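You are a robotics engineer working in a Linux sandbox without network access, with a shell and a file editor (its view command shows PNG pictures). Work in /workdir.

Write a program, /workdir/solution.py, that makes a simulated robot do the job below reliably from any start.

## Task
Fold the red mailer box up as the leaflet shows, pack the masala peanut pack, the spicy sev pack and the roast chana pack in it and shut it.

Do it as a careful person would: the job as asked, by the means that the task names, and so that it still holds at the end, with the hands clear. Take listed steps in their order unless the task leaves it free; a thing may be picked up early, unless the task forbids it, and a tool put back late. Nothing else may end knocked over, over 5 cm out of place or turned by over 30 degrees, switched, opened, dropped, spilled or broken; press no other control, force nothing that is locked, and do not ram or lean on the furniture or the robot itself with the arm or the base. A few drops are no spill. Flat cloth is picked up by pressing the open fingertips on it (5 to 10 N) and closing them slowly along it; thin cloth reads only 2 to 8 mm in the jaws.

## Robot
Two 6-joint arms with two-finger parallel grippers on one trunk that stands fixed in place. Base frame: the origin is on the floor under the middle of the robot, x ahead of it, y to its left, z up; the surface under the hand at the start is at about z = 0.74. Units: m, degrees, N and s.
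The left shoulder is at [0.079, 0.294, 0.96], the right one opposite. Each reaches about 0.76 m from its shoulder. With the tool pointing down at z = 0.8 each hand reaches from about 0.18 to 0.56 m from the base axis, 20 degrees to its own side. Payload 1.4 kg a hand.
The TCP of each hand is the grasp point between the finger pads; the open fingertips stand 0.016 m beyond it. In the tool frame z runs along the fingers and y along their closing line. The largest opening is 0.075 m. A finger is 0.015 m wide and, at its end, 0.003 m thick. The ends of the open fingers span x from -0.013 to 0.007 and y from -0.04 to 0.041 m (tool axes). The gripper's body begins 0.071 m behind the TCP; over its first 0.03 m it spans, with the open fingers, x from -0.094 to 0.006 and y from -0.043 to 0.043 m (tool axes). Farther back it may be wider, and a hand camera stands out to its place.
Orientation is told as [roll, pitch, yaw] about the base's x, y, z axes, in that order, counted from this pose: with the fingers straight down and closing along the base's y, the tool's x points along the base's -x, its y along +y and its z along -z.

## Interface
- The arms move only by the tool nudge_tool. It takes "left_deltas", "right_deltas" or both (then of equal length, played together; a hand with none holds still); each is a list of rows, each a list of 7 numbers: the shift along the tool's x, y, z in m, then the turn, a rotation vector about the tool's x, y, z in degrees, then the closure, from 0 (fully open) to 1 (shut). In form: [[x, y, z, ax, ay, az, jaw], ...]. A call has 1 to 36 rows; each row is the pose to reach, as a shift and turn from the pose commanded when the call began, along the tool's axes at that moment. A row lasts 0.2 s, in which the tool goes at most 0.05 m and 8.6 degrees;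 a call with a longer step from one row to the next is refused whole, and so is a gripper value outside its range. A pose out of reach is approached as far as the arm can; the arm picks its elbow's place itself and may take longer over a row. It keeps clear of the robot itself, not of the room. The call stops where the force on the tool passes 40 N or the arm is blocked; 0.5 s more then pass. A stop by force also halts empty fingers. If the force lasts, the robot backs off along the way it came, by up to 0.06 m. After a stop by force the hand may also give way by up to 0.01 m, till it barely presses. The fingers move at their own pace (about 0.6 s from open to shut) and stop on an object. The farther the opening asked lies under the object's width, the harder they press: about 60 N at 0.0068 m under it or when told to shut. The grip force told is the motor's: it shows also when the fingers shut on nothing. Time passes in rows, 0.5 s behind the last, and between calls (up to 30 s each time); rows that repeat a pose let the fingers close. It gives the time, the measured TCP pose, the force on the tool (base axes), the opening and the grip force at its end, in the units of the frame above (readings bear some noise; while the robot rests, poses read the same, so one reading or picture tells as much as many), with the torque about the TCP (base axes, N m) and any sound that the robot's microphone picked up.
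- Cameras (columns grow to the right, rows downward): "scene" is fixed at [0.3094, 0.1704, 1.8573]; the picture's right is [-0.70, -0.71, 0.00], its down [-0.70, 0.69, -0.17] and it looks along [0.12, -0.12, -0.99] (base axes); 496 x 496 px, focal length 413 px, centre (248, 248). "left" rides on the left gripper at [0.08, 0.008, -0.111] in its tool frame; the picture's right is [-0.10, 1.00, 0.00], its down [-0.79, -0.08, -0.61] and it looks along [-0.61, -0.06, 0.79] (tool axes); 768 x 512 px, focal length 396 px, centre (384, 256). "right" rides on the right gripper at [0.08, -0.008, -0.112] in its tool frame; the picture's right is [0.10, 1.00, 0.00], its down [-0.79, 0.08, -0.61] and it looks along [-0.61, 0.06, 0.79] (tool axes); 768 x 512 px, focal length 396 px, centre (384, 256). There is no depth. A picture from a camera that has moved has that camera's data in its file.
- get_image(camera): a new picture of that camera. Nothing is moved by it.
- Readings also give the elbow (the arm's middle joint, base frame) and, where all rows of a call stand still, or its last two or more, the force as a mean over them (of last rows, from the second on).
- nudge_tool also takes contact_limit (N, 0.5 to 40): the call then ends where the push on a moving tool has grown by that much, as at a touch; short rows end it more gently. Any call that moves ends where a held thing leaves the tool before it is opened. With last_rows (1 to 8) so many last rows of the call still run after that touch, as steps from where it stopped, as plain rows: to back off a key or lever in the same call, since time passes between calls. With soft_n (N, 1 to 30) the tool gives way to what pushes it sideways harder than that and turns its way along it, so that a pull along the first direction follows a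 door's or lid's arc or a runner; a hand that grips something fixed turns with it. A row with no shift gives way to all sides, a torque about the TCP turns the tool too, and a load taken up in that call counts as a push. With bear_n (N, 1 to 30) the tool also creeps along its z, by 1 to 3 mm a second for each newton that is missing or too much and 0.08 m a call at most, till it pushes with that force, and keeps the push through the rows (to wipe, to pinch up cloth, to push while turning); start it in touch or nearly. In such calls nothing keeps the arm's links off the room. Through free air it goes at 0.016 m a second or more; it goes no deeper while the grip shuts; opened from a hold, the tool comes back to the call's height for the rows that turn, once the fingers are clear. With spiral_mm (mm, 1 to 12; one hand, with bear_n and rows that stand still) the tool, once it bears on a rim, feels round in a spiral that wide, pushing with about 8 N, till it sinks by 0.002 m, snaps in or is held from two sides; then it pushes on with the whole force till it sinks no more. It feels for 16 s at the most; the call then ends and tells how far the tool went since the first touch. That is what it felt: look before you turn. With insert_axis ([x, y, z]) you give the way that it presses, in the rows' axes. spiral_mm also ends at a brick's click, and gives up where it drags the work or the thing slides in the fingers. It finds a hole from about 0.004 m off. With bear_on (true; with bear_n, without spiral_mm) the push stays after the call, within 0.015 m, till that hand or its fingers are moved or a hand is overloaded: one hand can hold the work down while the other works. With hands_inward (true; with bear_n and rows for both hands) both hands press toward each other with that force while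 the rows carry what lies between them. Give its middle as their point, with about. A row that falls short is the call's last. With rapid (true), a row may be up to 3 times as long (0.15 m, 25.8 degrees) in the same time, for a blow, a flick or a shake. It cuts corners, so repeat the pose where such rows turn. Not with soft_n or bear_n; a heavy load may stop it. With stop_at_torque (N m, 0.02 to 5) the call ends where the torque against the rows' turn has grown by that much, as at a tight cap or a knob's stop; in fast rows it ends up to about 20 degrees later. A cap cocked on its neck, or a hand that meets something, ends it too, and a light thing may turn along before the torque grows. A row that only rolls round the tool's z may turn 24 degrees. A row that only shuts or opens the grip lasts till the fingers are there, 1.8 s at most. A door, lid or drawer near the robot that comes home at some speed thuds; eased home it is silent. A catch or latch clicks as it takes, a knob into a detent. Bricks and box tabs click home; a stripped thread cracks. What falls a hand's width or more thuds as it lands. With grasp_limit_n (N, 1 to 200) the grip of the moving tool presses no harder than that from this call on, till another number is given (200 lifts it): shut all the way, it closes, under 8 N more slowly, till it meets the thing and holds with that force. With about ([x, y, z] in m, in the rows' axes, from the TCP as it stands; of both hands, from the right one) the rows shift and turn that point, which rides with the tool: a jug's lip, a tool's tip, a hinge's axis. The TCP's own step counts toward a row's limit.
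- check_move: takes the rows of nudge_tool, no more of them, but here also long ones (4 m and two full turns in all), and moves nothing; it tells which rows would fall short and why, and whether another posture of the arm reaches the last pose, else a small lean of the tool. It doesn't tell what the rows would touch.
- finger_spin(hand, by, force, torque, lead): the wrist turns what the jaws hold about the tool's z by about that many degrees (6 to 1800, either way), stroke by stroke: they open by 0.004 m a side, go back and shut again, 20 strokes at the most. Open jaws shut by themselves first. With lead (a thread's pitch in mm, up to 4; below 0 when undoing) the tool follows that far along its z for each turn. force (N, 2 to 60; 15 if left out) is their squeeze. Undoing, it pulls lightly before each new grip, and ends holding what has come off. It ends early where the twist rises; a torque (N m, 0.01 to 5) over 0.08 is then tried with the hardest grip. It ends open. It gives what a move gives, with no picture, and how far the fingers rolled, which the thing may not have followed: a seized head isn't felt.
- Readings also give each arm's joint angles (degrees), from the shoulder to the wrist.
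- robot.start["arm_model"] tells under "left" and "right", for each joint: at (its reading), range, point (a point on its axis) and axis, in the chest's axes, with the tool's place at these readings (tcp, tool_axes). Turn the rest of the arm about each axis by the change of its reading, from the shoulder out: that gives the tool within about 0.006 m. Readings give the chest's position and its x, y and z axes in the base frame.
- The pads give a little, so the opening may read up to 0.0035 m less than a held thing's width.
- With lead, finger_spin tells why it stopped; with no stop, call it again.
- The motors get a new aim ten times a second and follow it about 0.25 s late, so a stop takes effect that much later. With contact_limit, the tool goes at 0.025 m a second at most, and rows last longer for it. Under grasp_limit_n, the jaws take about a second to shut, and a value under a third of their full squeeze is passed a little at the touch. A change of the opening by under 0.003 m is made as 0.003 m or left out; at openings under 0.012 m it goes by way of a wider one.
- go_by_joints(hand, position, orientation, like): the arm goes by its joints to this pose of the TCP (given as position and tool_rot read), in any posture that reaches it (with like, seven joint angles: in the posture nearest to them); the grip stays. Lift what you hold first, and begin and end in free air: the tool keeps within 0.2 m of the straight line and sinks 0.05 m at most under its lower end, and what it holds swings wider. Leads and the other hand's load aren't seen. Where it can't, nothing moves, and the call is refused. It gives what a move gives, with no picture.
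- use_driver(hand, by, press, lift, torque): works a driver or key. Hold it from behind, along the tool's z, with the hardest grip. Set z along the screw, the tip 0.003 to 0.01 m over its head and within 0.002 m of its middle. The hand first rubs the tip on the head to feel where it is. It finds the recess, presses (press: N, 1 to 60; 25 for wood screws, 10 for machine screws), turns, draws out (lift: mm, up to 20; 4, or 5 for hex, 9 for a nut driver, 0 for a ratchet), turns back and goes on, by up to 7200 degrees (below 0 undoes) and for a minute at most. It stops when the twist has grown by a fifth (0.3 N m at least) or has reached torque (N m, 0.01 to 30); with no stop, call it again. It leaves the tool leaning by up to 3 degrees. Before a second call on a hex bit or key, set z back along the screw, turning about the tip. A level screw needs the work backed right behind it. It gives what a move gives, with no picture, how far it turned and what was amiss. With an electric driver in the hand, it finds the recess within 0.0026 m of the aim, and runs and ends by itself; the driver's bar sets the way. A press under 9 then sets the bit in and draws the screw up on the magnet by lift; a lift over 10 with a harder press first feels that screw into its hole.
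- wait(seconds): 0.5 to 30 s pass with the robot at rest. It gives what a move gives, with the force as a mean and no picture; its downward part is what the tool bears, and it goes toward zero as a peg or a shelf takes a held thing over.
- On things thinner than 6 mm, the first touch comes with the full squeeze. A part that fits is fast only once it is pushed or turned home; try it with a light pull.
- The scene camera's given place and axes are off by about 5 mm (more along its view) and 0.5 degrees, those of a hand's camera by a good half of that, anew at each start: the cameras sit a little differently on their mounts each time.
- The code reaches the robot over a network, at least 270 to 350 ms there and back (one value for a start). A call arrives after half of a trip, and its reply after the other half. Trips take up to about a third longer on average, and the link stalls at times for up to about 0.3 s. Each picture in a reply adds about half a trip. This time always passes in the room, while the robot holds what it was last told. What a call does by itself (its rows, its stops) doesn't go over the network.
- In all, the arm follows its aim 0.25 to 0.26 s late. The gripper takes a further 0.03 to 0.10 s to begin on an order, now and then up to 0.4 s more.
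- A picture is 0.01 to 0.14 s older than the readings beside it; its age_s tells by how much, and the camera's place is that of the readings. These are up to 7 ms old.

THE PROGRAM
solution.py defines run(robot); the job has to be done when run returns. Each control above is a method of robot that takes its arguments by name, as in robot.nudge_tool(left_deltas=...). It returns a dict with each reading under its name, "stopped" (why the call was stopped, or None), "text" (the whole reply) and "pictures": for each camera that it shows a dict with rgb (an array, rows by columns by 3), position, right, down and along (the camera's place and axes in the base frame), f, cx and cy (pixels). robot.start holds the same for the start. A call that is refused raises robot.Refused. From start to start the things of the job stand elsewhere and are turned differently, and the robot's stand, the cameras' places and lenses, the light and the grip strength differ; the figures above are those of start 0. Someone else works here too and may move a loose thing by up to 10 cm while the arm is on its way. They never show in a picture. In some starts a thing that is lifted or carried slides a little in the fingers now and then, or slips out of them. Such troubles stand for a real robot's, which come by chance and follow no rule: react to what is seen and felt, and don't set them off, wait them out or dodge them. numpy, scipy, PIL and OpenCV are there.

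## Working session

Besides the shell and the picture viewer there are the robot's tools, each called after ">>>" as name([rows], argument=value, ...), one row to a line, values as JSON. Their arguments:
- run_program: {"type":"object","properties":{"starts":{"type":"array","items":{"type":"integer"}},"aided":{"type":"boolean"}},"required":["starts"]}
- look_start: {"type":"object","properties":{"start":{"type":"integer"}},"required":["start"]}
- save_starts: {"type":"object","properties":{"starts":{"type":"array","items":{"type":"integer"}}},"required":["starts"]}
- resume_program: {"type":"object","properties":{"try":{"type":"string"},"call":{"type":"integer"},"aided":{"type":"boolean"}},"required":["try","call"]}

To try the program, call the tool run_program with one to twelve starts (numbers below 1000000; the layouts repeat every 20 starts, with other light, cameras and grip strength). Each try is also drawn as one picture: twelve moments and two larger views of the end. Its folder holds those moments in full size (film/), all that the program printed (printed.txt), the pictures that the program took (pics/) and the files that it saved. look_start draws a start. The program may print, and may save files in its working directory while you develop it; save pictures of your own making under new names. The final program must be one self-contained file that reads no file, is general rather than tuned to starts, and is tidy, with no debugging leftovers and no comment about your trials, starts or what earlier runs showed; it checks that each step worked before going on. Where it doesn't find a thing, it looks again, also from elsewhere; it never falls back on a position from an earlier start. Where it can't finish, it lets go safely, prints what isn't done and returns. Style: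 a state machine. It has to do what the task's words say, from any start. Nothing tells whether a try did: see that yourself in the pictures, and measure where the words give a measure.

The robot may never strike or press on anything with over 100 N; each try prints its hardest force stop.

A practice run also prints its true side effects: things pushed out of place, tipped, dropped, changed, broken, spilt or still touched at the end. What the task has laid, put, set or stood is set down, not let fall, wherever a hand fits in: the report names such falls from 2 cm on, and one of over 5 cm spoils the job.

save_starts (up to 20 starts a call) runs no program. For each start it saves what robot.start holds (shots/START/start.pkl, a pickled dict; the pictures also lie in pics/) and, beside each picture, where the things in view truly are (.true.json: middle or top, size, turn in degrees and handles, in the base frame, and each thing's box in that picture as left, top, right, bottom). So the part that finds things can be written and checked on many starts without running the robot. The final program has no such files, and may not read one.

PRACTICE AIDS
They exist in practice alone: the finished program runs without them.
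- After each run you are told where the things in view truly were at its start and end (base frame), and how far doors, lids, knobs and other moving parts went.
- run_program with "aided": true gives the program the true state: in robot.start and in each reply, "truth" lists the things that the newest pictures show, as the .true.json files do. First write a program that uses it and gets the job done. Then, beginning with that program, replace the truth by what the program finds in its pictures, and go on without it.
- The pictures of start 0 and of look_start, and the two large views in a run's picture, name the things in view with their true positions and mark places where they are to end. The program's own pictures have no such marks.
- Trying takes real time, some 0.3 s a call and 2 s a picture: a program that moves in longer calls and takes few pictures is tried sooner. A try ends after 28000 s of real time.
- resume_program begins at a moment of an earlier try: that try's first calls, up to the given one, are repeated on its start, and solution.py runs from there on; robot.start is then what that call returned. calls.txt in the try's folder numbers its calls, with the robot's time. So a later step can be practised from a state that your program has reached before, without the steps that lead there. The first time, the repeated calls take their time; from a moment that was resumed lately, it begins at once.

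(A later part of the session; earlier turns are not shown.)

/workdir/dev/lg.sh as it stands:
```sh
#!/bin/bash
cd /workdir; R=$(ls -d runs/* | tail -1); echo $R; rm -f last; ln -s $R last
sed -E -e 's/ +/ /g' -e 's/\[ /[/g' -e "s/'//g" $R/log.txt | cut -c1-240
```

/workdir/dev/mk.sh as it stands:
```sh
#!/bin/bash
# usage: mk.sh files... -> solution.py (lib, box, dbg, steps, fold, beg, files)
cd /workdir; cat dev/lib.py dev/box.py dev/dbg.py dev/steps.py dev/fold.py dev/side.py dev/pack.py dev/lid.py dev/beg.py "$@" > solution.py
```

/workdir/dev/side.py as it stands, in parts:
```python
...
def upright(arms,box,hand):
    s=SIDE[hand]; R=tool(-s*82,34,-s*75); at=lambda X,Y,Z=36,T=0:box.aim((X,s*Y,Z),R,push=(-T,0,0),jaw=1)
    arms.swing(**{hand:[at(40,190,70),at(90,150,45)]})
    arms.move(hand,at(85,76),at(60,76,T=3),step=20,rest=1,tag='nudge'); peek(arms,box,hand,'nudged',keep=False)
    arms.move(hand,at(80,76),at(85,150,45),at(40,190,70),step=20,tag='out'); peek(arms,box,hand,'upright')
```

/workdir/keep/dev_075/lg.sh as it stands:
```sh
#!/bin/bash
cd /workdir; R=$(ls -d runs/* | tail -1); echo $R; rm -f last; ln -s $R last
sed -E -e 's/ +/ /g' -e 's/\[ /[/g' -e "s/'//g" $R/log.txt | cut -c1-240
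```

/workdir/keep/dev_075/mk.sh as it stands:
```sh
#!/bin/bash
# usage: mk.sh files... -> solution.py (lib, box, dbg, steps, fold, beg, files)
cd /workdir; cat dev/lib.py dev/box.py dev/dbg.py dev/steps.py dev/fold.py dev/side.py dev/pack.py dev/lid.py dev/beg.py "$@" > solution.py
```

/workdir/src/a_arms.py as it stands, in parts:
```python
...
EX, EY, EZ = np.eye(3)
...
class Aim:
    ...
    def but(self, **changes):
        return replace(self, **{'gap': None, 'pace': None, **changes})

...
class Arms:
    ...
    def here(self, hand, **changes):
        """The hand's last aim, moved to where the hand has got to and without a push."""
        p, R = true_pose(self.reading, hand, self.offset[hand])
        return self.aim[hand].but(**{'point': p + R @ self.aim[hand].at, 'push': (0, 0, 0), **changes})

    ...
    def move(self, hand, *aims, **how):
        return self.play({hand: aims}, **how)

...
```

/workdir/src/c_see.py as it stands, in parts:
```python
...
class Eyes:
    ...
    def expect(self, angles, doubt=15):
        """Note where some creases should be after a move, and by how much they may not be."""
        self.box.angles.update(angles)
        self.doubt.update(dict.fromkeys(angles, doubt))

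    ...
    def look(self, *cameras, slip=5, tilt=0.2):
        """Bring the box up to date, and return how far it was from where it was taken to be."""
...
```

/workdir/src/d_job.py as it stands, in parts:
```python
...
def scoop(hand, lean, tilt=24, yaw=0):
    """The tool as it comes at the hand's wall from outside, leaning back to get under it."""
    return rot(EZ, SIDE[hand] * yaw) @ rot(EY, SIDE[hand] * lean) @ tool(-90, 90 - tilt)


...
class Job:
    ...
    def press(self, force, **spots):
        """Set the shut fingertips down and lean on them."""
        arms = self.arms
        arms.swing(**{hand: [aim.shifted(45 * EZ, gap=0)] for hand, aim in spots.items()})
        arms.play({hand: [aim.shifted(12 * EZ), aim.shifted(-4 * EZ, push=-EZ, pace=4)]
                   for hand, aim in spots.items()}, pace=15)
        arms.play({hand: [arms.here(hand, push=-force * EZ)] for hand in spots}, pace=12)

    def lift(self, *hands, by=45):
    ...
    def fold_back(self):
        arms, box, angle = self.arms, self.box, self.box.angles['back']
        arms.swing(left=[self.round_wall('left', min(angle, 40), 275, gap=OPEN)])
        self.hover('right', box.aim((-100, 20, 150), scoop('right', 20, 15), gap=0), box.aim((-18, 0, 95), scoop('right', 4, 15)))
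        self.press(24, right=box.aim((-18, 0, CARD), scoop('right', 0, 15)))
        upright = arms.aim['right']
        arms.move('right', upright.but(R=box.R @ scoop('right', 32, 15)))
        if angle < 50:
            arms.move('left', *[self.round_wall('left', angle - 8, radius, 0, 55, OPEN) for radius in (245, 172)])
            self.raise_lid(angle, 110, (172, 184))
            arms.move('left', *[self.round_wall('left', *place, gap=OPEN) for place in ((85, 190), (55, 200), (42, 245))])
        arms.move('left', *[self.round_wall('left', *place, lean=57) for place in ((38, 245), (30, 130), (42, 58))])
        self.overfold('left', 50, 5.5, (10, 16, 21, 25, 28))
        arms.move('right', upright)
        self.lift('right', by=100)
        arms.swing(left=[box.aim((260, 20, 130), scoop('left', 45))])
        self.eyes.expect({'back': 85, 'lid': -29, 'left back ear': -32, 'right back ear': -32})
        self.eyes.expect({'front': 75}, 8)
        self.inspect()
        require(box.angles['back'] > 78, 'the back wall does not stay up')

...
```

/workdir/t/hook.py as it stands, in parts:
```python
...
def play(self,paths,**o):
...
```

```bash
cd /workdir; cat src/c_see.py
```

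```text
# -------------------------------------------------------------------------------------- seeing

def chart_blank():
    """A map of the flat blank's panels, and points all round them: panel, place, way out, cut or not."""
    chart, rows = np.full((600, 600), -1, np.int32), []
    for k, outline in enumerate(OUTLINES):
        cv2.fillPoly(chart, [np.round((outline[:, :2] + 300) * 16).astype(np.int32)], k, shift=4)
    for k, outline in enumerate(OUTLINES):
        ahead = np.roll(outline, -1, 0)
        up = EZ * np.sign(np.cross(outline, ahead).sum(0)[2])
        for a, b in zip(outline, ahead):
            n, out = int(np.linalg.norm(b - a) / 6), np.cross(unit(b - a), up)
            for p in a + np.outer((np.arange(n) + 0.5) / max(n, 1), b - a):
                x, y, _ = np.round(p + 2 * out + 300).astype(int)
                rows.append((k, p, out, chart[y, x] < 0))
    return chart, *map(np.array, zip(*rows))


def carries(name, panel):
    """Whether the panel moves with the crease of that name."""
    return panel is not None and (panel == name or carries(name, PANELS[panel][0]))


def corners(x, y, z):
    return np.array(np.meshgrid(x, y, z), float).reshape(3, -1).T


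OUTLINES = [np.c_[outline, np.zeros(len(outline))] for _, _, outline in PANELS.values()]
CHART, RIM_PANEL, RIM, RIM_OUT, RIM_CUT = chart_blank()
CARRIED = np.array([[carries(name, panel) for name in CREASES] for panel in NAMES])
BALL = np.array([unit(v) for v in corners(*[(-1, 0, 1)] * 3) if v.any()])
FINGER = np.r_[corners((-6, 6), (0, 3), 16), corners(-80, (0, 8), -45), corners(6, (0, 24), -45),
               corners((-95, 6), (0, 24), -58)]
GRIPPER = (corners((-95, 8), (-46, 46), (-60, -88)), corners((-74, -14), (-30, 30), (-85, -195)),
           np.r_[corners((66, 102), (-24, 24), (-133, -100)), corners(-15, (-6, 6), -120)])
FINGER_ENDS = np.array([(5, -39.5, 16), (5, 39.5, 16)])

# What a look estimates, as parts of one vector: each camera's seat on its mount (shift and turn),
# each arm's joint offsets, their play at that moment, the pose of the box and its creases.
MOUNT = {'scene': slice(0, 6), 'left': slice(6, 12), 'right': slice(12, 18)}
OFFSET = {'left': slice(18, 24), 'right': slice(24, 30)}
LASTING = 30
POSE, ANGLES = slice(30, 36), slice(36, 36 + len(CREASES))
PLAY = vec(0.3, 0.25, 0.3, 0.5, 0.5, 0.5)
DRIFT = np.diag(np.r_[np.zeros(18), PLAY, PLAY] ** 2) / 16


class View:
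    """A picture: where its camera is said to be, how red each pixel is, and which the robot hides."""

    def __init__(self, camera, picture, reading):
        self.camera, self.reading = camera, reading
        self.rgb = cv2.GaussianBlur(picture['rgb'].astype(np.float32), (0, 0), 0.8)
        r, g, b = self.rgb.transpose(2, 0, 1)
        self.red = np.clip((r - g - np.abs(g - b)) / (r + 12), 0, 1)
        self.f, self.centre = picture['f'], vec(picture['cx'], picture['cy']) - 0.5
        self.seat = vec(*picture['position']) * 1000, np.c_[picture['right'], picture['down'], picture['along']]
        if camera in HANDS:
            p, R = read_pose(reading, camera)
            self.seat = R.T @ (self.seat[0] - p), R.T @ self.seat[1]
        self.scale = 4 if camera in HANDS else 1

    def mounted(self, state):
        """The camera's place and axes on what carries it."""
        (at, axes), error = self.seat, state[MOUNT[self.camera]]
        return at + axes @ error[:3], axes @ turn(error[3:])

    def eye(self, state, play=0):
        """The camera's place and axes in the room."""
        at, axes = self.mounted(state)
        if self.camera not in HANDS:
            return at, axes
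        p, R = true_pose(self.reading, self.camera, state[OFFSET[self.camera]] + play)
        return p + R @ at, R @ axes

    def pixels(self, points, eye):
        seen = (points - eye[0]) @ eye[1]
        return self.centre + self.f * seen[..., :2] / np.maximum(seen[..., 2:], 5)

    def rays(self, pixels, eye):
        return np.c_[(pixels - self.centre) / self.f, np.ones(len(pixels))] @ eye[1].T

    def on_level(self, pixel, eye, z):
        ray = self.rays([pixel], eye)[0]
        return eye[0] + ray * (z - eye[0][2]) / ray[2]

    def mask_robot(self, state):
        """Mark the pixels that the arms may hide, and weigh the others as card or not card."""
        eye, self.hidden = self.eye(state), np.zeros(self.red.shape, np.uint8)
        for hand in HANDS:
            p, R = true_pose(self.reading, hand, state[OFFSET[hand]])
            finger = FINGER + (0, self.reading[hand + '_grip_width'] * 500, 0)
            parts = [p + part @ R.T for part in (finger, finger * (1, -1, 1), *GRIPPER)]
            joints = forward(hand, read_joints(self.reading, hand))[2]
            parts += [np.r_[a + 45 * BALL, b + 45 * BALL] for a, b in zip(joints[1:4], joints[2:5])]
            for part in parts[:3] if hand == self.camera else parts:
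                part = (part[:, None] + BALL * (2.5 if hand == self.camera else 10)).reshape(-1, 3)
                part = part[(part - eye[0]) @ eye[1][:, 2] > 12]
                if len(part) > 2:
                    cv2.fillConvexPoly(self.hidden, cv2.convexHull(self.pixels(part, eye).astype(np.int32)), 1)
        self.weight = cv2.resize(np.clip((self.red - 0.33) * 8, -1, 1) * (1 - self.hidden), None,
                                 fx=1 / self.scale, fy=1 / self.scale, interpolation=cv2.INTER_AREA)

    def shadow(self, outlines, eye):
        """The small picture's pixels that these flat shapes cover."""
        image = np.zeros(self.weight.shape, np.uint8)
        pixels = ((self.pixels(np.concatenate(outlines), eye) + 0.5) / self.scale - 0.5) * 8
        for polygon in np.split(np.clip(pixels, -3e4, 3e4).astype(np.int32), np.cumsum([*map(len, outlines)])[:-1]):
            cv2.fillPoly(image, [polygon], 1, shift=3)
        return image

    def cover(self, outlines, eye):
        """How well the shapes cover what is red and nothing else."""
        return float(np.vdot(self.shadow(outlines, eye), self.weight))

    def red_ends(self, pixels, ways, reach):
        """How far out from each pixel the red ends, and whether it does so clearly."""
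        steps = np.arange(-reach - 3, reach + 4.0)
        x, y = (pixels[:, None] + steps[:, None] * ways[:, None]).transpose(2, 0, 1)
        red = np.minimum(map_coordinates(self.red, (y, x), order=1, mode='nearest'), 0.55)
        hidden = map_coordinates(self.hidden, (y, x), order=0, cval=1)
        drop = (red[:, :-4] + red[:, 1:-3] - red[:, 3:-1] - red[:, 4:]) / 2
        drop *= (hidden[:, :-4] + hidden[:, 4:] == 0) & (red[:, :-4] > 0.3)
        best = 1 + np.argmax((drop * (1 - 0.4 * (steps[2:-2] / reach) ** 2))[:, 1:-1], 1)
        before, peak, after = (drop[np.arange(len(best)), best + k] for k in (-1, 0, 1))
        fine = np.clip((before - after) / np.minimum(2 * (before - 2 * peak + after), -1e-3), -1, 1)
        return steps[best + 2] + fine, peak > 0.17

    def fingertip(self, near):
        """The pixel at which a dark finger, coming from the picture's lower edge, ends."""
        left, top = near.astype(int) - (30, 28)
        patch = self.rgb[top:top + 80, left:left + 60].max(2)
        dark, bright = np.percentile(patch[65:], 20), np.median(patch[:30])
        labels = cv2.connectedComponents((patch < (dark + bright) / 2).astype(np.uint8))[1]
        rows, columns = np.nonzero(labels == 1 + np.argmax(np.bincount(labels[65:].ravel(), minlength=2)[1:]))
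        if bright < 1.3 * dark or len(rows) < 300 or rows.min() < 2:
            return None
        end = rows < rows.min() + 4
        return (left + columns[end].mean(), top + rows.min()) if 10 < end.sum() < 60 else None


class Shape:
    """The panels of the box in the room, as a state vector has them."""

    def __init__(self, state):
        x, y, yaw, lift, roll, tip = state[POSE]
        frames = fold(dict(zip(CREASES, state[ANGLES]))).values()
        self.origin, self.R = vec(x, y, TABLE + lift), rot(EZ, yaw) @ turn(vec(roll, tip, 0))
        self.heel = self.origin + rot(EZ, yaw) @ EX * HALF_X
        self.turns = self.R @ np.array([R for R, _ in frames])
        self.shifts = self.heel + (np.array([t for _, t in frames]) - EX * HALF_X) @ self.R.T

    def outlines(self):
        return [(flat + EZ * CARD / 2) @ R.T + t for flat, R, t in zip(OUTLINES, self.turns, self.shifts)]

    def faces(self, at):
        """The height, in the flat blank, of the face that each panel turns to this place."""
        return np.where(np.sum((at - self.shifts) * self.turns[:, :, 2], 1) > CARD / 2, CARD, 0)

    def first_hit(self, at, rays):
        """How far along each ray it first meets the card."""
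        start, ways = np.einsum('kj,kji->ki', at - self.shifts, self.turns)[:, None], rays @ self.turns
        far = (self.faces(at)[:, None] - start[..., 2]) / (ways[..., 2] + 1e-9)
        x, y, _ = np.clip(np.round(start + far[..., None] * ways + 300), 0, 599).astype(int).transpose(2, 0, 1)
        return np.where((CHART[y, x] == np.arange(len(NAMES))[:, None]) & (far > 0), far, np.inf).min(0)

    def edges(self, view, eye):
        """The rim points where red should end in this view: panel, place, pixel and way out."""
        def placed(flat):
            return np.einsum('nij,nj->ni', self.turns[RIM_PANEL], flat) + self.shifts[RIM_PANEL]

        face = np.outer(self.faces(eye[0])[RIM_PANEL], EZ)
        points = placed(RIM + face)
        pixels, depth = view.pixels(points, eye), (points - eye[0]) @ eye[1][:, 2]
        along, out, rim = (view.pixels(placed(RIM + to), eye) - pixels
                           for to in (face + np.cross(EZ, RIM_OUT), face + RIM_OUT, CARD * EZ - face))
        ways = along[:, ::-1] * (1, -1) / (np.linalg.norm(along, axis=1)[:, None] + 1e-9)
        ways *= np.sign(np.sum(out * ways, 1))[:, None]
        k = np.flatnonzero((depth > 30) & np.all((pixels > 4) & (pixels < 2 * view.centre - 4), 1))
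        k = k[view.hidden[pixels[k, 1].astype(int), pixels[k, 0].astype(int)] == 0]
        spread = np.sum(out * ways, 1)[k] + 0.02
        by = np.maximum(2.5, 1.6 * spread)
        within, beyond = (self.first_hit(eye[0], view.rays(pixels[k] + s * by[:, None] * ways[k], eye))
                          for s in (-1, 1))
        cut_shows = RIM_CUT[k] & (np.sum(rim * ways, 1)[k] > 2) & (beyond > depth[k])
        k = k[(np.abs(within - depth[k]) < by / spread + 3) & (np.isinf(beyond) | cut_shows)]
        return RIM_PANEL[k], points[k], pixels[k], ways[k]

    def twists(self):
        """How the panels move with each number of the pose and with each crease."""
        turns = [twist(R @ point + t, R @ axis)
                 for (point, axis), R, t in zip(CREASES.values(), self.turns[1:], self.shifts[1:])]
        pose = [slide(EX), slide(EY), twist(self.origin, EZ), slide(EZ),
                twist(self.heel, self.R[:, 0]), twist(self.heel, self.R[:, 1])]
        return np.array(pose).T, np.array(turns).T


def slide(way):
    return np.r_[way, 0, 0, 0]


def twist(point, axis):
    return np.radians(np.r_[np.cross(point, axis), axis])


def pulls(view, eye, points, ways):
    """How far each point's pixel goes along its way for a unit slide or twist of the point."""
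    seen = (points - eye[0]) @ eye[1]
    slope = np.c_[ways, -np.sum(ways * seen[:, :2], 1) / seen[:, 2]] * view.f / seen[:, 2:] @ eye[1].T
    return np.c_[slope, np.cross(points, slope)], view.f / seen[:, 2]


def mount_twists(eye):
    return np.array([slide(axis) for axis in eye[1].T] + [twist(eye[0], axis) for axis in eye[1].T]).T


def climb(score, start, spread, tries, rng):
    """Improve a vector by random steps in one or two of its numbers at a time."""
    best, top = start, score(start)
    free = np.flatnonzero(spread)
    for _ in range(tries):
        trial, k = best.copy(), rng.choice(free, rng.integers(1, 3))
        trial[k] += rng.normal(size=len(k)) * spread[k] * rng.choice((0.15, 0.5, 1.5))
        value = score(trial)
        if value > top:
            best, top = trial, value
    return best


class Eyes:
    """Fits the folded blank to pictures, and learns on the way how cameras and joints are off."""

    def __init__(self, robot, arms, box):
        self.robot, self.arms, self.box = robot, arms, box
        self.rng = np.random.default_rng(0)
        self.errors = np.zeros(LASTING)
        hand_mount, joints = (3, 3, 5, 0.3, 0.3, 0.3), (1, 1, 1.3, 2.5, 2.5, 2.5)
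        self.covariance = np.diag(np.r_[5, 5, 9, 0.5, 0.5, 0.5, hand_mount, hand_mount, joints, joints] ** 2)
        self.doubt, self.views = dict.fromkeys(CREASES, 0.3), []

    def take(self, camera):
        view = View(camera, self.robot.get_image(camera=camera)['pictures'][camera], self.arms.reading)
        view.mask_robot(self.errors)
        return view

    def expect(self, angles, doubt=15):
        """Note where some creases should be after a move, and by how much they may not be."""
        self.box.angles.update(angles)
        self.doubt.update(dict.fromkeys(angles, doubt))

    def state(self):
        return np.r_[self.errors, self.box.pose, 0, 0, 0, [self.box.angles[name] for name in CREASES]]

    def look(self, *cameras, slip=5, tilt=0.2):
        """Bring the box up to date, and return how far it was from where it was taken to be."""
        views, prior = [self.take(camera) for camera in cameras], self.state()
        spread = np.r_[slip, slip, slip / 2, tilt, tilt, tilt, list(self.doubt.values())]
        if 4 < self.box.angles['back'] < 45:  # the lid's weight may tip the box onto its back wall
            prior[POSE][5], spread[5] = self.box.angles['back'] / 2, self.box.angles['back'] * 0.7
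        match, state, covariance = self.fit(views, prior, spread)
        if match < 0.6:
            if 'scene' not in cameras:
                views.append(self.take('scene'))
            spread[:3] = 8, 8, 5
            moved = self.search(next(v for v in views if v.camera == 'scene'), prior, 50, 45)
            match, state, covariance = max((match, state, covariance), self.fit(views, moved, spread),
                                           key=lambda result: result[0])
        if match < 0.4:
            raise Trouble('the box does not look as it should')
        self.accept(state, covariance)
        self.views = views
        return np.linalg.norm((state - prior)[POSE][:3] * (1, 1, 2))

    def find_blank(self):
        """Find the flat blank anywhere on the table."""
        view = self.take('scene')
        prior = self.state()
        prior[POSE][:2] = view.on_level(view.centre, view.eye(prior), TABLE)[:2]
        spread = np.r_[8, 8, 5, 0.1, 0.1, 0.1, list(self.doubt.values())]
        match, state, covariance = self.fit([view], self.search(view, prior, 200, 180), spread)
        if match < 0.6:
            raise Trouble('the flat box is not to be seen')
        self.accept(state, covariance)

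    def accept(self, state, covariance):
        self.errors, self.covariance = state[:LASTING], covariance[:LASTING, :LASTING] + DRIFT
        self.arms.offset = {hand: state[OFFSET[hand]] for hand in HANDS}
        self.box.place(*state[POSE][:3])
        for name, angle, doubt in zip(CREASES, state[ANGLES], np.diag(covariance)[ANGLES] ** 0.5):
            self.box.angles[name] = angle
            self.doubt[name] = max(doubt, min(self.doubt[name], 3))

    def search(self, view, state, pixels, degrees):
        """The state with the box shifted and turned to where it covers the red best."""
        eye, weight, found = view.eye(state), np.pad(view.weight, pixels), []
        middle = view.pixels(vec(*state[POSE][:2], TABLE), eye)
        for yaw in np.arange(-degrees, degrees + 1, 5):
            trial = state.copy()
            trial[POSE][2] += yaw
            shadow = view.shadow(Shape(trial).outlines(), eye).astype(np.float32)
            _, score, _, shift = cv2.minMaxLoc(cv2.matchTemplate(weight, shadow, cv2.TM_CCORR))
            trial[POSE][:2] = view.on_level(middle + shift - pixels, eye, TABLE)[:2]
            found.append((view.cover(Shape(trial).outlines(), eye), trial))
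        return max(found, key=lambda result: result[0])[1]

    def guess(self, views, prior, spread):
        """A rough state, from the red areas alone."""
        unsure = np.r_[np.diag(self.covariance) ** 0.5, spread]
        unsure[:OFFSET['left'].start] = 0
        for hand in set(HANDS) - {view.camera for view in views}:
            unsure[OFFSET[hand]] = 0
        unsure[unsure < 1] = 0

        def score(state):
            outlines = Shape(state).outlines()
            strain = np.sum(((state - prior) / np.maximum(unsure, 1)) ** 2)
            return sum(view.cover(outlines, view.eye(state)) for view in views) - 8 * strain

        return climb(score, prior, unsure, 700, self.rng)

    def fit(self, views, prior, spread):
        """Move the model's edges onto those in the pictures: how well they match, state, covariance."""
        size, plays = len(prior), np.zeros(6 * len(views))
        state, prior = np.r_[self.guess(views, prior, spread), plays], np.r_[prior, plays]
        known = np.diag(np.r_[np.ones(LASTING), spread, np.tile(PLAY, len(views))] ** -2.0)
        known[:LASTING, :LASTING] = np.linalg.inv(self.covariance)
        for reach in (20, 14, 10, 7, 5, 4, 4):
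            shape = Shape(state)
            found = [self.measure(view, shape, state, slice(size + 6 * k, size + 6 * k + 6), reach)
                     for k, view in enumerate(views)]
            slopes, misses, noise, clear = map(np.concatenate, zip(*found))
            step = np.zeros(len(state))
            for slack in (4, 4, 2, 1, 1, 1):
                left = (misses - slopes @ step) / noise
                weight = clear / (3 * noise * (1 + (left / slack) ** 2)) ** 2
                information = known + slopes.T @ (weight[:, None] * slopes)
                step = np.linalg.solve(information, slopes.T @ (weight * misses) + known @ (prior - state))
            state = state + step
        match = np.sum(clear & (np.abs(left) < 2)) / max(len(clear), 30)
        return match, state[:size], np.linalg.inv(information)

    def measure(self, view, shape, state, play, reach):
        """For each expected edge in a view: its slopes by the state, miss, noise, and if it is clear."""
        eye = view.eye(state, state[play])
        panel, points, pixels, ways = shape.edges(view, eye)
        pull, zoom = pulls(view, eye, points, ways)
        slopes = np.zeros((len(panel), len(state)))
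        of_pose, of_creases = shape.twists()
        slopes[:, POSE], slopes[:, ANGLES] = pull @ of_pose, pull @ of_creases * CARRIED[panel]
        slopes[:, MOUNT[view.camera]] = -pull @ mount_twists(eye)
        if view.camera in HANDS:
            joints = forward(view.camera, read_joints(view.reading, view.camera))[2:]
            slopes[:, play] = slopes[:, OFFSET[view.camera]] = -pull @ np.array([*map(twist, *joints)]).T
        else:
            reach = max(3, reach // 3)
        misses, clear = view.red_ends(pixels, ways, reach)
        return slopes, misses, np.hypot(max(0.6, reach / 5), 0.5 * zoom), clear

    def find_fingers(self, views):
        """Learn how a hand's camera sits from where the open fingertips are in its pictures."""
        view = views[0]
        for end in FINGER_ENDS:
            seat = view.mounted(self.errors)
            expected = view.pixels(end, seat)
            found = [pixel for pixel in (v.fingertip(expected) for v in views) if pixel is not None]
            if found:
                slopes = np.zeros((2, LASTING))
                pull = pulls(view, seat, np.array([end, end]), np.eye(2))[0]
                slopes[:, MOUNT[view.camera]] = -pull @ mount_twists(seat)
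                shared = self.covariance @ slopes.T
                gain = shared @ np.linalg.inv(slopes @ shared + 2 * np.eye(2))
                self.errors = self.errors + gain @ (np.median(found, 0) - expected)
                self.covariance = self.covariance - gain @ shared.T


# The colour of each pack, as a measure that is higher on it than on tray, table, box and the others.
TINTS = {'masala peanut pack': lambda r, g, b: np.minimum(r - g, 1.5 * (g - b)),
         'spicy sev pack': lambda r, g, b: g - b - np.abs(r - g),
         'roast chana pack': lambda r, g, b: g - np.maximum(r, b)}
PACK = corners((-39, 39), (-21, 21), (0, 18))
PLAN = np.stack(np.meshgrid(np.arange(180, 700.0), np.arange(-520, 480.0), TABLE + 22, indexing='ij'), -1)[:, :, 0]
COMPASS = np.array([(cosd(a), sind(a)) for a in range(0, 360, 10)])


def pack_spot(name, view, eye):
    """The places of the plan that have a pack's colour, and which of them border on the robot."""
    pixels = view.pixels(PLAN, eye).astype(np.float32)
    rgb = cv2.remap(view.rgb, pixels, None, cv2.INTER_LINEAR)
    hidden = cv2.remap(view.hidden, pixels, None, cv2.INTER_NEAREST, borderValue=1)
    tint = np.maximum(TINTS[name](*rgb.transpose(2, 0, 1)) / (rgb.max(2) + 12), 0) * (1 - hidden)
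    peak = np.unravel_index(cv2.GaussianBlur(tint, (0, 0), 10).argmax(), tint.shape)
    away = np.linalg.norm(PLAN - PLAN[peak], axis=2)
    inside, around = np.percentile(tint[away < 20], 70), np.percentile(tint[(away > 55) & (away < 70)], 75)
    mask = cv2.morphologyEx((tint > (inside + around) / 2).astype(np.uint8), cv2.MORPH_OPEN, np.ones((3, 3)))
    labels = cv2.connectedComponents(cv2.dilate(mask, np.ones((5, 5))))[1] * mask
    spot = labels == 1 + np.argmax(np.bincount(labels[away < 20], minlength=2)[1:])
    spot &= inside > max(0.22, around + 0.1)
    return PLAN[spot], cv2.dilate(hidden, np.ones((7, 7)))[spot] > 0


def pack_pose(name, view, eye):
    """The middle of a lying pack's underside and its heading, or None if it is not in plain view."""
    places, bordering = pack_spot(name, view, eye)
    if len(places) < 1500:
        return None
    reaches = places[:, :2] @ COMPASS.T
    free = ~bordering[reaches.argmax(0)]

    def misses(x):
        """By how much the outline is off all round; x ends with the heading and the blur's margin."""
        rays = x[:3] + PACK @ rot(EZ, x[3]).T - eye[0]
        outline = eye[0] + rays * (places[0, 2] - eye[0][2]) / rays[:, 2:]
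        return np.r_[((outline[:, :2] @ COMPASS.T).max(0) - x[4] - reaches.max(0)) * free,
                     (x[2] - TABLE - 6) / 1.5, 2 * x[4] - 1]

    best = min((least_squares(misses, np.r_[places.mean(0)[:2], TABLE + 6, yaw, 0.5], loss='soft_l1')
                for yaw in (0, 45, 90, 135)), key=lambda result: result.cost)
    if free.sum() < 28 or np.percentile(np.abs(best.fun[:-2]), 80) > 2.5:
        return None
    return best.x[:3], best.x[3]
```

```bash
cd /workdir; cat t/hook.py t/mk.sh t/lg.sh; t/lg.sh 077_start0 | grep -v "^s " | sed -n '/== 4/,$p' | cut -c1-260
```

```text
# ================================================================= development hooks (not in the final file)
import inspect as _inspect, pickle as _pickle, time as _time, traceback as _tb
np.set_printoptions(precision=1,suppress=True,linewidth=250)
_LOG=open('log.txt','w'); CTX={'n':0,'truth':{},'lags':[],'looks':[]}
def log(*a): print(*a,file=_LOG); _LOG.flush()
TN={'front wall':'front','back wall':'back','lid':'lid','tuck flap':'tuck'}
for _s in HANDS:
    for _a,_b in(('front ear','front ear'),('back ear','back ear'),('outer wall','outer'),('wall top','top'),('inner wall','inner'),('lid wing','wing')): TN[f'{_s} {_a}']=f'{_s} {_b}'
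SHORT={n:(n.split()[0][0].upper()+''.join(w[0] for w in n.split()[1:]) if ' ' in n else n) for n in CREASES}
def _tag():
    f=_inspect.currentframe().f_back.f_back; out=[]
    while f:
        if f.f_code.co_qualname.startswith('Job.') and '<' not in f.f_code.co_qualname: out.append(f'{f.f_code.co_name}:{f.f_lineno-JOB0}')
        f=f.f_back
    return '/'.join(out[:2])
class Counted:
    def __init__(s,robot): s._r=robot
    def __getattr__(s,k):
        v=getattr(s._r,k)
        if k in('start','Refused'): return v
        def call(**a):
            CTX['n']+=1; r=v(**a)
            if k=='get_image':
                CTX['truth'].update({t['name']:t for t in r.get('truth') or []})
            else:
                CTX['truth']={}
                ex={k:v for k,v in r.items() if not any(k==h+'_'+x for h in HANDS for x in ('position','tool_rot','wrist_force','wrist_torque','grip_width','grip_force','joint angles','elbow')) and k not in('text','time','truth','pictures','chest position','chest axes') and 'allow a turn' not in k and 'mean force' not in k and v}
                if ex: log('  !',CTX['n'],_tag(),str(ex)[:260])
            return r
        return call
def true_box():
    T=CTX['truth']; ang={TN[n[15:]]:t['now'] for n,t in T.items() if 'now' in t}; b=T.get('red mailer box'); box=CTX['job'].box
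    return ang,(vec(b['centre'][0]*1000,b['centre'][1]*1000,box.pose[2]+(b['yaw']+90-box.pose[2]+90)%180-90,b['tilt']) if b else None)
def peek(cam='scene',tag=''):
    if not CFG.get('aided',1): return
    CTX['job'].eyes.robot.get_image(camera=cam); ang,b=true_box()
    log('  SEE',f"#{CTX['n']}",tag,b,' '.join(f'{SHORT[k]}{v:.0f}' for k,v in ang.items() if abs(v)>.6))
_play,_look,_take,_fit,_jaws=Arms.play,Eyes.look,Eyes.take,Eyes.fit,Arms.jaws
def play(self,paths,**o):
    tag=_tag(); before={h:read_joints(self.reading,h) for h in HANDS}; sent=dict(self.sent); rows={h:self.rows(h,a,o.get('pace',40),o.get('bend',8)) for h,a in paths.items()}
    try: return _play(self,paths,**o)
    finally:
        box=CTX['job'].box; free=_inspect.currentframe().f_back.f_code.co_name=='swing'
        for h in paths:
            w=self.where(h); e=box.R.T@(w-self.aim[h].point); q,qc=read_joints(self.reading,h),inverse(h,*self.sent[h])
            CTX['lags'].append(dict(hand=h,tag=tag,free=free,q=q,before=before[h],path=np.array([inverse(h,*sent[h])]+[inverse(h,p,R) for p,R,_ in rows[h]]),push=self.aim[h].push,F=self.reading[h+'_wrist_force'],qi=inverse(h,*read_pose(self.reading,h))))
            log(f"{'s' if free else 'm'} #{CTX['n']} {tag} {h[0]} at{box.local(w).round().astype(int)} e{e.round().astype(int)} w{self.width(h):.0f}")
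        for k,cam in CFG.get('peek',{}).items():
            if not free and tag.startswith(k): peek(cam if cam!='hand' else list(paths)[0],tag)
def jaws(self,hand,*a):
    r=_jaws(self,hand,*a); log(f"j #{CTX['n']} {_tag()} {hand[0]} {a} w{self.width(hand):.1f}"); return r
def take(self,camera):
    v=_take(self,camera); v.n=CTX['n']; return v
def fit(self,views,prior,spread):
    r=_fit(self,views,prior,spread); CTX['match']=CTX.get('match','')+f' {r[0]:.2f}'
    CTX['looks'].append(dict(views=[(v.n,v.camera,{k:x for k,x in v.reading.items() if k not in('pictures','arm_model','truth','text')}) for v in views],prior=prior,spread=spread,cov=self.covariance,state=r[1],match=r[0],truth=true_box(),tag=_tag())); return r
def look(self,*c,**k):
    CTX['match']=''; unsure=[n for n,d in self.doubt.items() if d>3.01]
    try: return _look(self,*c,**k)
    finally:
        ang,b=true_box(); A=self.box.angles
        s=' '.join(f'{SHORT[n]}{A[n]:.0f}'+(f'({ang[n]:.0f})' if n in ang and abs(ang[n]-A[n])>2 else '')+(f'~{self.doubt[n]:.0f}' if self.doubt[n]>3.5 else '') for n in CREASES if n in unsure or n in ang and abs(ang[n]-A[n])>5)
        log(f"L #{CTX['n']} {_tag()} {''.join(x[0] for x in c)}{CTX['match']} {self.box.pose.round().astype(int)}",'' if b is None else f'd{self.box.pose-b[:3]}'+(f' tilt{b[3]}' if b[3] else ''),s)
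Arms.play,Eyes.look,Eyes.take,Eyes.fit,Arms.jaws=play,look,take,fit,jaws
def _dump(job):
    plain=lambda o:{k:v for k,v in vars(o).items() if k not in('robot','arms','box','eyes','views')}
    a=plain(job.arms); a['aim']={h:vars(x) for h,x in a['aim'].items()}; a['reading']={k:v for k,v in a['reading'].items() if k not in('pictures','arm_model')}
    return dict(n=CTX['n'],arms=a,box=plain(job.box),eyes=plain(job.eyes),job=plain(job))
_init,_run=Job.__init__,run
def init(self,robot):
    _init(self,robot); CTX['job']=self
    if CFG.get('resume'):
        d=_pickle.load(open('/workdir/runs/%s/state%d.pkl'%CFG['resume'],'rb')); CTX['n']=d['n']
        for o,k in((self.arms,'arms'),(self.box,'box'),(self.eyes,'eyes'),(self,'job')): vars(o).update(d[k])
        self.arms.aim={h:Aim(**x) for h,x in self.arms.aim.items()}
Job.__init__=init
def _wrap(k,name,step):
    def go(job):
        log(f"== {k} {name} #{CTX['n']} t{job.arms.reading['time']:.0f} real{_time.time()-T0:.0f}")
        if k not in CTX.setdefault('dumped',set()): _pickle.dump(_dump(job),open(f'state{k}.pkl','wb')); CTX['dumped'].add(k)
        if k>CFG.get('last',99): raise StopIteration
        try: step(job)
        except Trouble as t: log('  TROUBLE',t); raise
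    return go
T0=_time.time()
for _k,(_n,_f) in enumerate(list(STATES.items())):
    STATES[_n]=_wrap(_k,_n,_f)
    if CFG.get('resume') and _k<CFG['resume'][1]: del STATES[_n]
TRIES=CFG.get('tries',TRIES)
def run(robot):
    try: _run(Counted(robot)); log('END')
    except StopIteration: log('STOP')
    except Exception: log(_tb.format_exc()); raise
    finally:
        j=CTX['job']; log(f"t{j.arms.reading['time']:.0f} real{_time.time()-T0:.0f} calls{CTX['n']} off",j.arms.offset['left'],j.arms.offset['right'])
        _pickle.dump({k:CTX[k] for k in('lags','looks')},open('data.pkl','wb'))
#!/bin/bash
# mk.sh "dict(last=3, resume=('076_start0',4), peek={'flick':'hand'})" [extra.py] -> solution.py with hooks;  mk.sh final -> without
cd /workdir; cat src/*.py > solution.py
if [ "$1" != final ]; then
  printf "\n\nCFG=%s\nJOB0=%d\n" "${1:-{\}}" $(cat src/[abc]*.py | wc -l) >> solution.py
  [ -n "$2" ] && cat "$2" >> solution.py
  cat t/hook.py >> solution.py
fi
python -c "compile(open('solution.py').read(),'s','exec')"
#!/bin/bash
# lg.sh [run prefix]: print a run's log
cd /workdir; R=$(ls -d runs/${1}* | tail -1); echo $R; rm -f last; ln -s $R last
sed -E -e 's/ +/ /g' -e 's/\[ /[/g' -e "s/'//g" $R/log.txt | cut -c1-260
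== 4 fold the back wall #89 t172 real164
L #92 hover:88/fold_back:295 s 0.95 [407 116 88] d[0.1 1.5 0.8] tilt13.0 
m #94 press:94/fold_back:296 r at[-17 0 9] e[1 0 10] w0
m #95 press:96/fold_back:296 r at[-20 2 4] e[-3 2 -5] w0
m #96 fold_back:298 r at[-36 6 -2] e[-19 6 -11] w0
m #97 fold_back:300 l at[230 21 9] e[2 1 -2] w75
m #98 raise_lid:232/fold_back:301 l at[-3 19 179] e[0 -1 3] w75
m #99 fold_back:302 l at[241 21 162] e[0 1 0] w75
m #100 fold_back:303 l at[104 18 39] e[2 -2 1] w0
m #101 drive:181/overfold:193 l at[33 26 34] e[7 6 -9] w0
m #102 overfold:195/fold_back:304 l at[33 29 22] e[16 9 -14] w0
m #103 overfold:195/fold_back:304 l at[39 40 4] e[26 20 -27] w0
m #104 overfold:198/fold_back:304 l at[130 22 79] e[-1 2 -4] w0
m #105 fold_back:305 r at[-31 4 4] e[-14 4 -5] w0
m #106 lift:100/fold_back:306 r at[-31 5 97] e[-1 2 -7] w0
L #111 inspect:80/fold_back:310 slr 0.90 [405 106 88] d[-0.6 4.5 0.7] front76 back58(54) lid-0(7) Lfe-39(-26) Lbe-8(0)~4 Rfe-40(-26) Rbe-5(0)
 TROUBLE the back wall does not stay up
END
t219 real214 calls111 off [-0.6 0.4 -0.4 1. -0.5 2.4] [0.8 0. -0.4 -0.9 0.3 -3.4]
```

```bash
cd /workdir; t/mk.sh "dict(last=4,tries=1,resume=('077_start0',4),peek={'overfold':'scene','drive':'scene','fold_back':'scene','raise_lid':'scene'})"; ls keep/dev_075; grep -n "def fold_back" -A45 keep/dev_075/fold.py | head -120; cat t/h.py
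```

```text
a1.py
a2.py
a3.py
a4.py
a5.py
a6.py
a7.py
b1.py
b2.py
b3.py
base.py
beg.py
box.py
c1.py
c2.py
c3.py
c4.py
c5.py
c6.py
crop.py
dbg.py
dry.py
e1.py
e10.py
e12.py
e13.py
e14.py
e15.py
e16.py
e17.py
e18.py
e19.py
e2.py
e20.py
e21.py
e22.py
e3.py
e4.py
e5.py
e6.py
e7.py
e8.py
e9.py
fold.py
geo.py
kin.py
lg.sh
lib.py
lid.py
mk.sh
mont.py
ov.py
pack.py
scan.py
side.py
steps.py
steps_old.py
vis.py
93:def fold_back(arms,box):
94-    c=Crease(box,'left','back',20); a=box.angles['back']
95-    arms.swing(left=[box.aim((230,20,220),c.pose(30,20),jaw=1),c.aim(a,275,jaw=0).but(st=None)],right=[box.aim((-100,20,150),scoop_pose('right',box,vec(0,20,0),EX)[0](20,15),jaw=1)])
96-    pose,_=scoop_pose('right',box,vec(-15,20,0),EX)
97-    arms.swing(right=[box.aim((-18,0,110),pose(0,15))])
98-    hold(arms,box,'right',(-18,0),pose(0,15))
99-    arms.move('right',arms.aim['right'].but(R=box.R@pose(32,15),st={'front':50}),tag='lean'); peek(arms,box,'right','lean',keep=False)
100-    arms.move('left',c.aim(a-8,245,0,55,jaw=0).but(st=None),c.aim(a-8,172,0,55,jaw=0).but(st=None),tag='under')
101-    raise_lid(arms,c,a,110); peek(arms,box,'left','b1')
102-    arms.move('left',c.aim(85,190,0,52,jaw=0),c.aim(55,200,0,52,jaw=0).but(st={'back':62}),c.aim(42,245,0,52,jaw=0).but(st=None),c.aim(38,245,0,55).but(st=None),c.aim(30,130,0,58).but(st=None),c.aim(42,58,0,58).but(st=None),tag='out')
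103-    peek(arms,box,'left','b2')
104-    crush(arms,'left',c,50,5.5,(10,16,21,25,28))
105-    arms.move('right',arms.aim['right'].but(R=box.R@pose(0,15),st={'front':88}),tag='lean')
106-    release(arms,['right'],100); peek(arms,box,'left','brest'); peek(arms,box,'right','brest')
"""offline harness for the final-form source"""
import sys,pickle,glob,json,os,time
for f in sorted(glob.glob('/workdir/src/*.py')): exec(compile(open(f).read(),f,'exec'))
np.set_printoptions(precision=1,suppress=True,linewidth=200)
TN={'front wall':'front','back wall':'back','lid':'lid','tuck flap':'tuck'}
for _s in HANDS:
    for _a,_b in(('front ear','front ear'),('back ear','back ear'),('outer wall','outer'),('wall top','top'),('inner wall','inner'),('lid wing','wing')): TN[f'{_s} {_a}']=f'{_s} {_b}'
def truth_of(start):
    T={}
    for f in glob.glob(f'/workdir/shots/{start}/pics/*.true.json'):
        d=json.load(open(f))
        for t in (d if isinstance(d,list) else d.get('things',d)): T[t['name']]=t
    return T
class Still:
    class Refused(Exception): pass
    def __init__(s,start): s.start=start
    def get_image(s,camera): return s.start
def still(st):
    r=Still(pickle.load(open(f'/workdir/shots/{st}/start.pkl','rb'))); a=Arms(r); b=Box(0,0,0); return r,a,b,Eyes(r,a,b)
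def overlay(view,state,play=0,label=''):
    im=np.clip(view.rgb[...,::-1]*(1-0.35*view.hidden[...,None]*vec(1,1,0)),0,255).astype(np.uint8).copy()
    eye=view.eye(state,play); _,_,u,n=Shape(state).edges(view,eye); off,ok=view.red_ends(u,n,3)
    for p,o,g in zip(u,off,ok): cv2.circle(im,tuple(int(v*16) for v in p),24 if view.scale>1 else 10,(0,255,0) if g and abs(o)<2 else (255,0,255),-1,shift=4)
    if view.camera!='scene': im=im[::-1,::-1].copy()
    else: im=np.pad(im,((8,8),(136,136),(0,0)))
    cv2.putText(im,label,(5,22),0,0.7,(0,255,255),2); return im
def sheet(ims,cols,scale,out='/tmp/m.png'):
    while len(ims)%cols: ims.append(ims[0]*0)
    cv2.imwrite(out,cv2.resize(np.vstack([np.hstack(ims[i:i+cols]) for i in range(0,len(ims),cols)]),None,fx=scale,fy=scale,interpolation=cv2.INTER_AREA))
```

>>> resume_program(try="077_start0", call=89, aided=true)

```text
start 0: the program ran to its end; ended at 227 s after 34 calls; force stops 0; side effects: none; picture: runs/078_start0/film.png
truly, at the start (base frame, m): red mailer box middle [0.424, 0.196, 0.741], turned -102.0 degrees; masala peanut pack middle [0.352, -0.226, 0.757], turned -77.0 degrees; red mailer box inside top [0.427, 0.195, 0.743], turned -102.0 degrees; spicy sev pack middle [0.426, -0.205, 0.757], turned -74.0 degrees; roast chana pack middle [0.499, -0.184, 0.757], turned -71.0 degrees; red mailer box front wall middle [0.337, 0.214, 0.741], turned to 0.0 degrees (shut 90.0, open 0.0); red mailer box right front ear middle [0.314, 0.101, 0.741], turned to -0.0 degrees (shut 90.0, open 0.0); red mailer box right outer wall middle [0.398, 0.072, 0.741], turned to -0.0 degrees (shut 90.0, open 0.0); red mailer box left front ear middle [0.361, 0.326, 0.741], turned to -0.0 degrees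 (shut 90.0, open 0.0); red mailer box right wall top middle [0.391, 0.037, 0.741], turned to 0.0 degrees (shut 90.0, open 0.0); red mailer box back wall middle [0.511, 0.178, 0.741], turned to -0.0 degrees (shut 90.0, open 0.0); red mailer box left outer wall middle [0.449, 0.319, 0.741], turned to -0.0 degrees (shut 90.0, open 0.0); red mailer box right back ear middle [0.486, 0.065, 0.741], turned to 0.0 degrees (shut 90.0, open 0.0); red mailer box right inner wall middle [0.384, 0.003, 0.741], turned to 0.0 degrees (shut 90.0, open 0.0); red mailer box left wall top middle [0.456, 0.354, 0.741], turned to 0.0 degrees (shut 90.0, open 0.0); red mailer box left back ear middle [0.533, 0.291, 0.741], turned to 0.0 degrees (shut 90.0, open 0.0)
truly, at the end (base frame, m): red mailer box middle [0.404, 0.104, 0.742], turned -5.0 degrees; masala peanut pack middle [0.352, -0.226, 0.757], turned -77.0 degrees; red mailer box inside top [0.405, 0.108, 0.743], turned -5.0 degrees; spicy sev pack middle [0.426, -0.205, 0.757], turned -74.0 degrees; roast chana pack middle [0.499, -0.184, 0.757], turned -71.0 degrees; red mailer box tuck flap middle [0.417, 0.254, 0.92], turned to -1.4 degrees (shut 90.0, open 0.0); pack tray middle [0.426, -0.205, 0.747], turned -74.0 degrees; red mailer box lid middle [0.414, 0.21, 0.85], turned to -14.0 degrees (shut 90.0, open 0.0); red mailer box left lid wing middle [0.308, 0.219, 0.85], turned to 0.1 degrees (shut 90.0, open 0.0); red mailer box right lid wing middle [0.519, 0.2, 0.85], turned to 0.3 degrees (shut 90.0, open 0.0); red mailer box left front ear middle [0.285, 0.04, 0.769], turned to -24.1 degrees (shut 90.0, open 0.0); red mailer box front wall middle [0.399, 0.04, 0.773], turned to 75.0 degrees (shut 90.0, open 0.0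); red mailer box back wall middle [0.41, 0.171, 0.773], turned to 72.1 degrees (shut 90.0, open 0.0); red mailer box left back ear middle [0.296, 0.181, 0.771], turned to -1.2 degrees (shut 90.0, open 0.0); red mailer box right front ear middle [0.51, 0.02, 0.769], turned to -24.1 degrees (shut 90.0, open 0.0); red mailer box right back ear middle [0.525, 0.161, 0.771], turned to -1.2 degrees (shut 90.0, open 0.0)
truly, parts that move: red mailer box front wall turns from 90 (shut) to 0 (open) degrees: 0 at the start, 0 to 160.7 on the way, 75 at the end; red mailer box right front ear turns from 90 (shut) to 0 (open) degrees: -0 at the start, -76.1 to 0.1 on the way, -24.1 at the end; red mailer box right outer wall turns from 90 (shut) to 0 (open) degrees: -0 at the start, -0 to 0.8 on the way, 0 at the end; red mailer box left front ear turns from 90 (shut) to 0 (open) degrees: -0 at the start, -76.1 to 0.2 on the way, -24.1 at the end; red mailer box right wall top turns from 90 (shut) to 0 (open) degrees: 0 at the start, 0 to 0.1 on the way, 0.1 at the end; red mailer box back wall turns from 90 (shut) to 0 (open) degrees: -0 at the start, -0 to 139.5 on the way, 72.1 at the end; red mailer box left outer wall turns from 90 (shut) to 0 (open) degrees: -0 at the start, -0 to 1.5 on the way, 0 at the end; red mailer box right back ear turns from 90 (shut) to 0 (open) degrees: 0 at the start, -8.8 to 0.3 on the way, -1.2 at the end
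Could not fold the back wall: the back wall does not stay up
Not done: fold the back wall, turn the box, close the left side, close the right side, fold the right wing, fold the left wing and the tuck flap, pack the masala peanut pack, pack the spicy sev pack, pack the roast chana pack, shut the lid
```

```bash
cd /workdir; t/lg.sh | grep -v "^s "; ls last/pics; sed -n 55,92p keep/dev_075/fold.py
```

```text
runs/078_start0
== 4 fold the back wall #89 t172 real150
L #92 hover:88/fold_back:295 s 0.93 [407 116 88] d[0.1 1.5 0.8] tilt13.0 
m #94 press:94/fold_back:296 r at[-18 0 9] e[0 0 10] w0
m #95 press:96/fold_back:296 r at[-22 2 3] e[-4 2 -6] w0
m #96 fold_back:298 r at[-34 6 -1] e[-16 6 -10] w0
 SEE #97 fold_back:298 [404. 104. 85. 0.] front68 tuck1 back12 Lfe-14 Rfe-14 lid7
m #98 fold_back:300 l at[231 21 9] e[3 1 -3] w75
 SEE #99 fold_back:300 [404. 104. 85. 0.] tuck1 front68 lid7 back12 Lfe-14 Rfe-14
m #100 raise_lid:232/fold_back:301 l at[-3 19 179] e[0 -1 4] w75
 SEE #101 raise_lid:232/fold_back:301 [404. 104. 85. 0.] tuck1 front68 back93 lid19 Lfe-14 Rfe-14
m #102 fold_back:302 l at[240 20 162] e[-1 0 0] w75
 SEE #103 fold_back:302 [404. 104. 85. 0.] front68 tuck1 back41 Lfe-14 Rfe-14 lid8
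m #104 fold_back:303 l at[104 19 38] e[2 -1 1] w0
 SEE #105 fold_back:303 [404. 104. 85. 0.] front68 lid8 back43 Lfe-14 tuck1 Rfe-14
m #106 drive:181/overfold:193 l at[33 21 37] e[7 1 -6] w0
 SEE #107 drive:181/overfold:193 [404. 104. 85. 0.] back111 front68 lid2 Lfe-14 Rfe-14
m #108 overfold:195/fold_back:304 l at[29 23 28] e[11 3 -8] w0
 SEE #109 overfold:195/fold_back:304 [404. 104. 85. 0.] back124 front68 lid-14 Lfe-14 Rfe-14
m #110 overfold:195/fold_back:304 l at[24 24 24] e[10 4 -7] w0
 SEE #111 overfold:195/fold_back:304 [404. 104. 85. 0.] back135 front68 lid-29 Lbe-1 Lfe-14 Rfe-14 Rbe-1
m #112 overfold:195/fold_back:304 l at[23 27 21] e[12 7 -6] w0
 SEE #113 overfold:195/fold_back:304 [404. 104. 85. 0.] back140 front68 lid-35 Lbe-9 Lfe-14 Rfe-14 Rbe-9
m #114 overfold:198/fold_back:304 l at[130 22 81] e[0 2 -2] w0
 SEE #115 overfold:198/fold_back:304 [404. 104. 85. 0.] front68 lid-14 back72 tuck-1 Lfe-14 Rfe-14 Lbe-1
m #116 fold_back:305 r at[-28 6 4] e[-10 6 -5] w0
 SEE #117 fold_back:305 [404. 104. 85. 0.] front75 lid-14 back72 tuck-1 Lfe-21 Rfe-21 Lbe-1
m #118 lift:100/fold_back:306 r at[-31 7 99] e[-2 1 -5] w0
L #123 inspect:80/fold_back:310 slr 0.88 [404 108 86] d[0.4 4.4 0.6] front75 back74 lid-17(-14) Lfe-39(-24) Lbe-8(-1)~4 Rfe-40(-24) Rbe-6(-1)~4
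 TROUBLE the back wall does not stay up
END
t225 real213 calls123 off [-0.6 0.4 -0.4 1. -0.5 2.4] [0.8 0. -0.4 -0.9 0.3 -3.5]
113_right.json
113_right.png
116_scene.json
116_scene.png
121_scene.json
121_scene.png
123_scene.json
123_scene.png
125_scene.json
125_scene.png
127_scene.json
127_scene.png
129_scene.json
129_scene.png
131_scene.json
131_scene.png
133_scene.json
133_scene.png
135_scene.json
135_scene.png
137_scene.json
137_scene.png
139_scene.json
139_scene.png
141_scene.json
141_scene.png
145_scene.json
145_scene.png
146_left.json
146_left.png
147_right.json
147_right.png
    hold(arms,box,hand,(X,Y),pose(lean,15))
def park(arms,*hands): arms.swing(**{h:[home(h)] for h in hands})
def raise_lid(arms,c,first,last):
    """With the lower finger deep under the tuck flap, swing the lid and the back wall up, dragging outward."""
    arms.move('left',*[c.aim(a,np.interp(a,(15,50),(172,184)),1.2,55,jaw=0) for a in np.linspace(first,last,int((last-first)/12)+1)],step=25,tag='raise')
def lift_chain(arms,box):
    hold_for(arms,box,'right',1,-30,20,30)
    flick(arms,box,'left',vec(289,20,0),-EX,'tuck',[{'back':a,'lid':b,'tuck':c} for a,b,c in ((3,5,3),(5,11,6),(6,19,8),(6,27,8))],(1,1.6,2.2,2.5))
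    peek(arms,box,'left','flick')
    slide_under(arms,box,'left',vec(289,20,0),-EX,58); box.angles.update(lid=0,tuck=0)
    c=Crease(box,'left','back',20)
    raise_lid(arms,c,14,52)
    peek(arms,box,'right','up')
    arms.move('left',*[c.aim(a,r,0,52,jaw=0) for a,r in ((35,195),(20,215),(20,255))],tag='out')
    release(arms,['right']); peek(arms,box,'left','down')
def crush(arms,hand,c,first,T,forces):
    lean=lambda a:np.interp(a,(90,150),(52,30))
    T=drive(arms,hand,c,first,130,lambda a,T:c.aim(a,52,T,lean(a)),T)
    for a,more in zip((143,150,155,158,160),forces):
        arms.move(hand,c.aim(a,52,T+more,lean(a)),step=10,tag='crush'); log('   angle',c.angle(arms,hand)); ang=peek(arms,c.box,hand,keep=False)
        if ang.get(c.name,0)>153: break
    arms.move(hand,c.aim(140,52,0,32),c.aim(115,52,0,42),c.aim(80,60,0,50).but(st={c.name:88}),c.aim(50,110).but(st=None),step=20,tag='out')
def fold_front(arms,box):
    park(arms,'right'); a=box.angles['back']
    pose,_=scoop_pose('left',box,vec(100,20,0),-EX); R=pose(5,15)
    c=Crease(box,'left','back',20); high=box.local(c.aim(a,45,off=0).point)
    arms.swing(left=[box.aim((230,20,200),pose(30,20),jaw=1),box.aim(high+(0,0,90),R)])
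    arms.move('left',box.aim(high+(0,0,12),R),box.aim((*high[:2],4),R,push=(0,0,-5),step=6),tag='tip')
    f=Crease(box,'right','front',20)
    arms.swing(right=[f.aim(25,130,lean=52,jaw=0).but(st=None)])
    arms.move('right',f.aim(8,95,lean=52,jaw=0).but(st=None),f.aim(16,45,lean=52,jaw=0),step=20,tag='under')
    release(arms,['left'],60)
    hold_for(arms,box,'left',-1,20,10,36)
    T=drive(arms,'right',f,16,72,lambda a,T:f.aim(a,48,T*min(1,a/30),52,jaw=0),6)
    peek(arms,box,'right','fup')
    arms.move('right',f.aim(45,50,0,52,jaw=0),f.aim(22,70,0,52,jaw=0),f.aim(12,110,0,52,jaw=0),f.aim(12,115,0,55).but(st=None),f.aim(20,58,0,55),tag='out')
    crush(arms,'right',f,25,T-1,(5,9,12,15,18))
    release(arms,['left'],90); peek(arms,box,'right','frest')
```

```bash
cd /workdir; python - <<'E'
import re
p='src/d_job.py'; s=open(p).read()
s=s.replace("""        arms.play({hand: [arms.here(hand, push=-force * EZ)] for hand in spots}, pace=12)
""","""        for share in (0.5, 1):
            arms.play({hand: [arms.here(hand, push=-share * force * EZ)] for hand in spots}, pace=12)
""")
s=s.replace("""        arms.move('right', upright.but(R=box.R @ scoop('right', 32, 15)))
        if angle < 50:""","""        arms.move('right', upright.but(R=box.R @ scoop('right', 32, 15)))
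        self.eyes.expect({'front': 65, 'left front ear': -15, 'right front ear': -15}, 10)
        self.eyes.look('scene', 'left')
        if angle < 50:""")
s=s.replace("""        self.eyes.expect({'front': 75}, 8)
""","""        self.eyes.expect({'front': 75, 'left front ear': -25, 'right front ear': -25}, 10)
""")
open(p,'w').write(s)
E
t/mk.sh "dict(last=7,tries=1,resume=('077_start0',4),peek={'overfold':'scene','fold_back':'scene'})"
```

```text
(no output)
```

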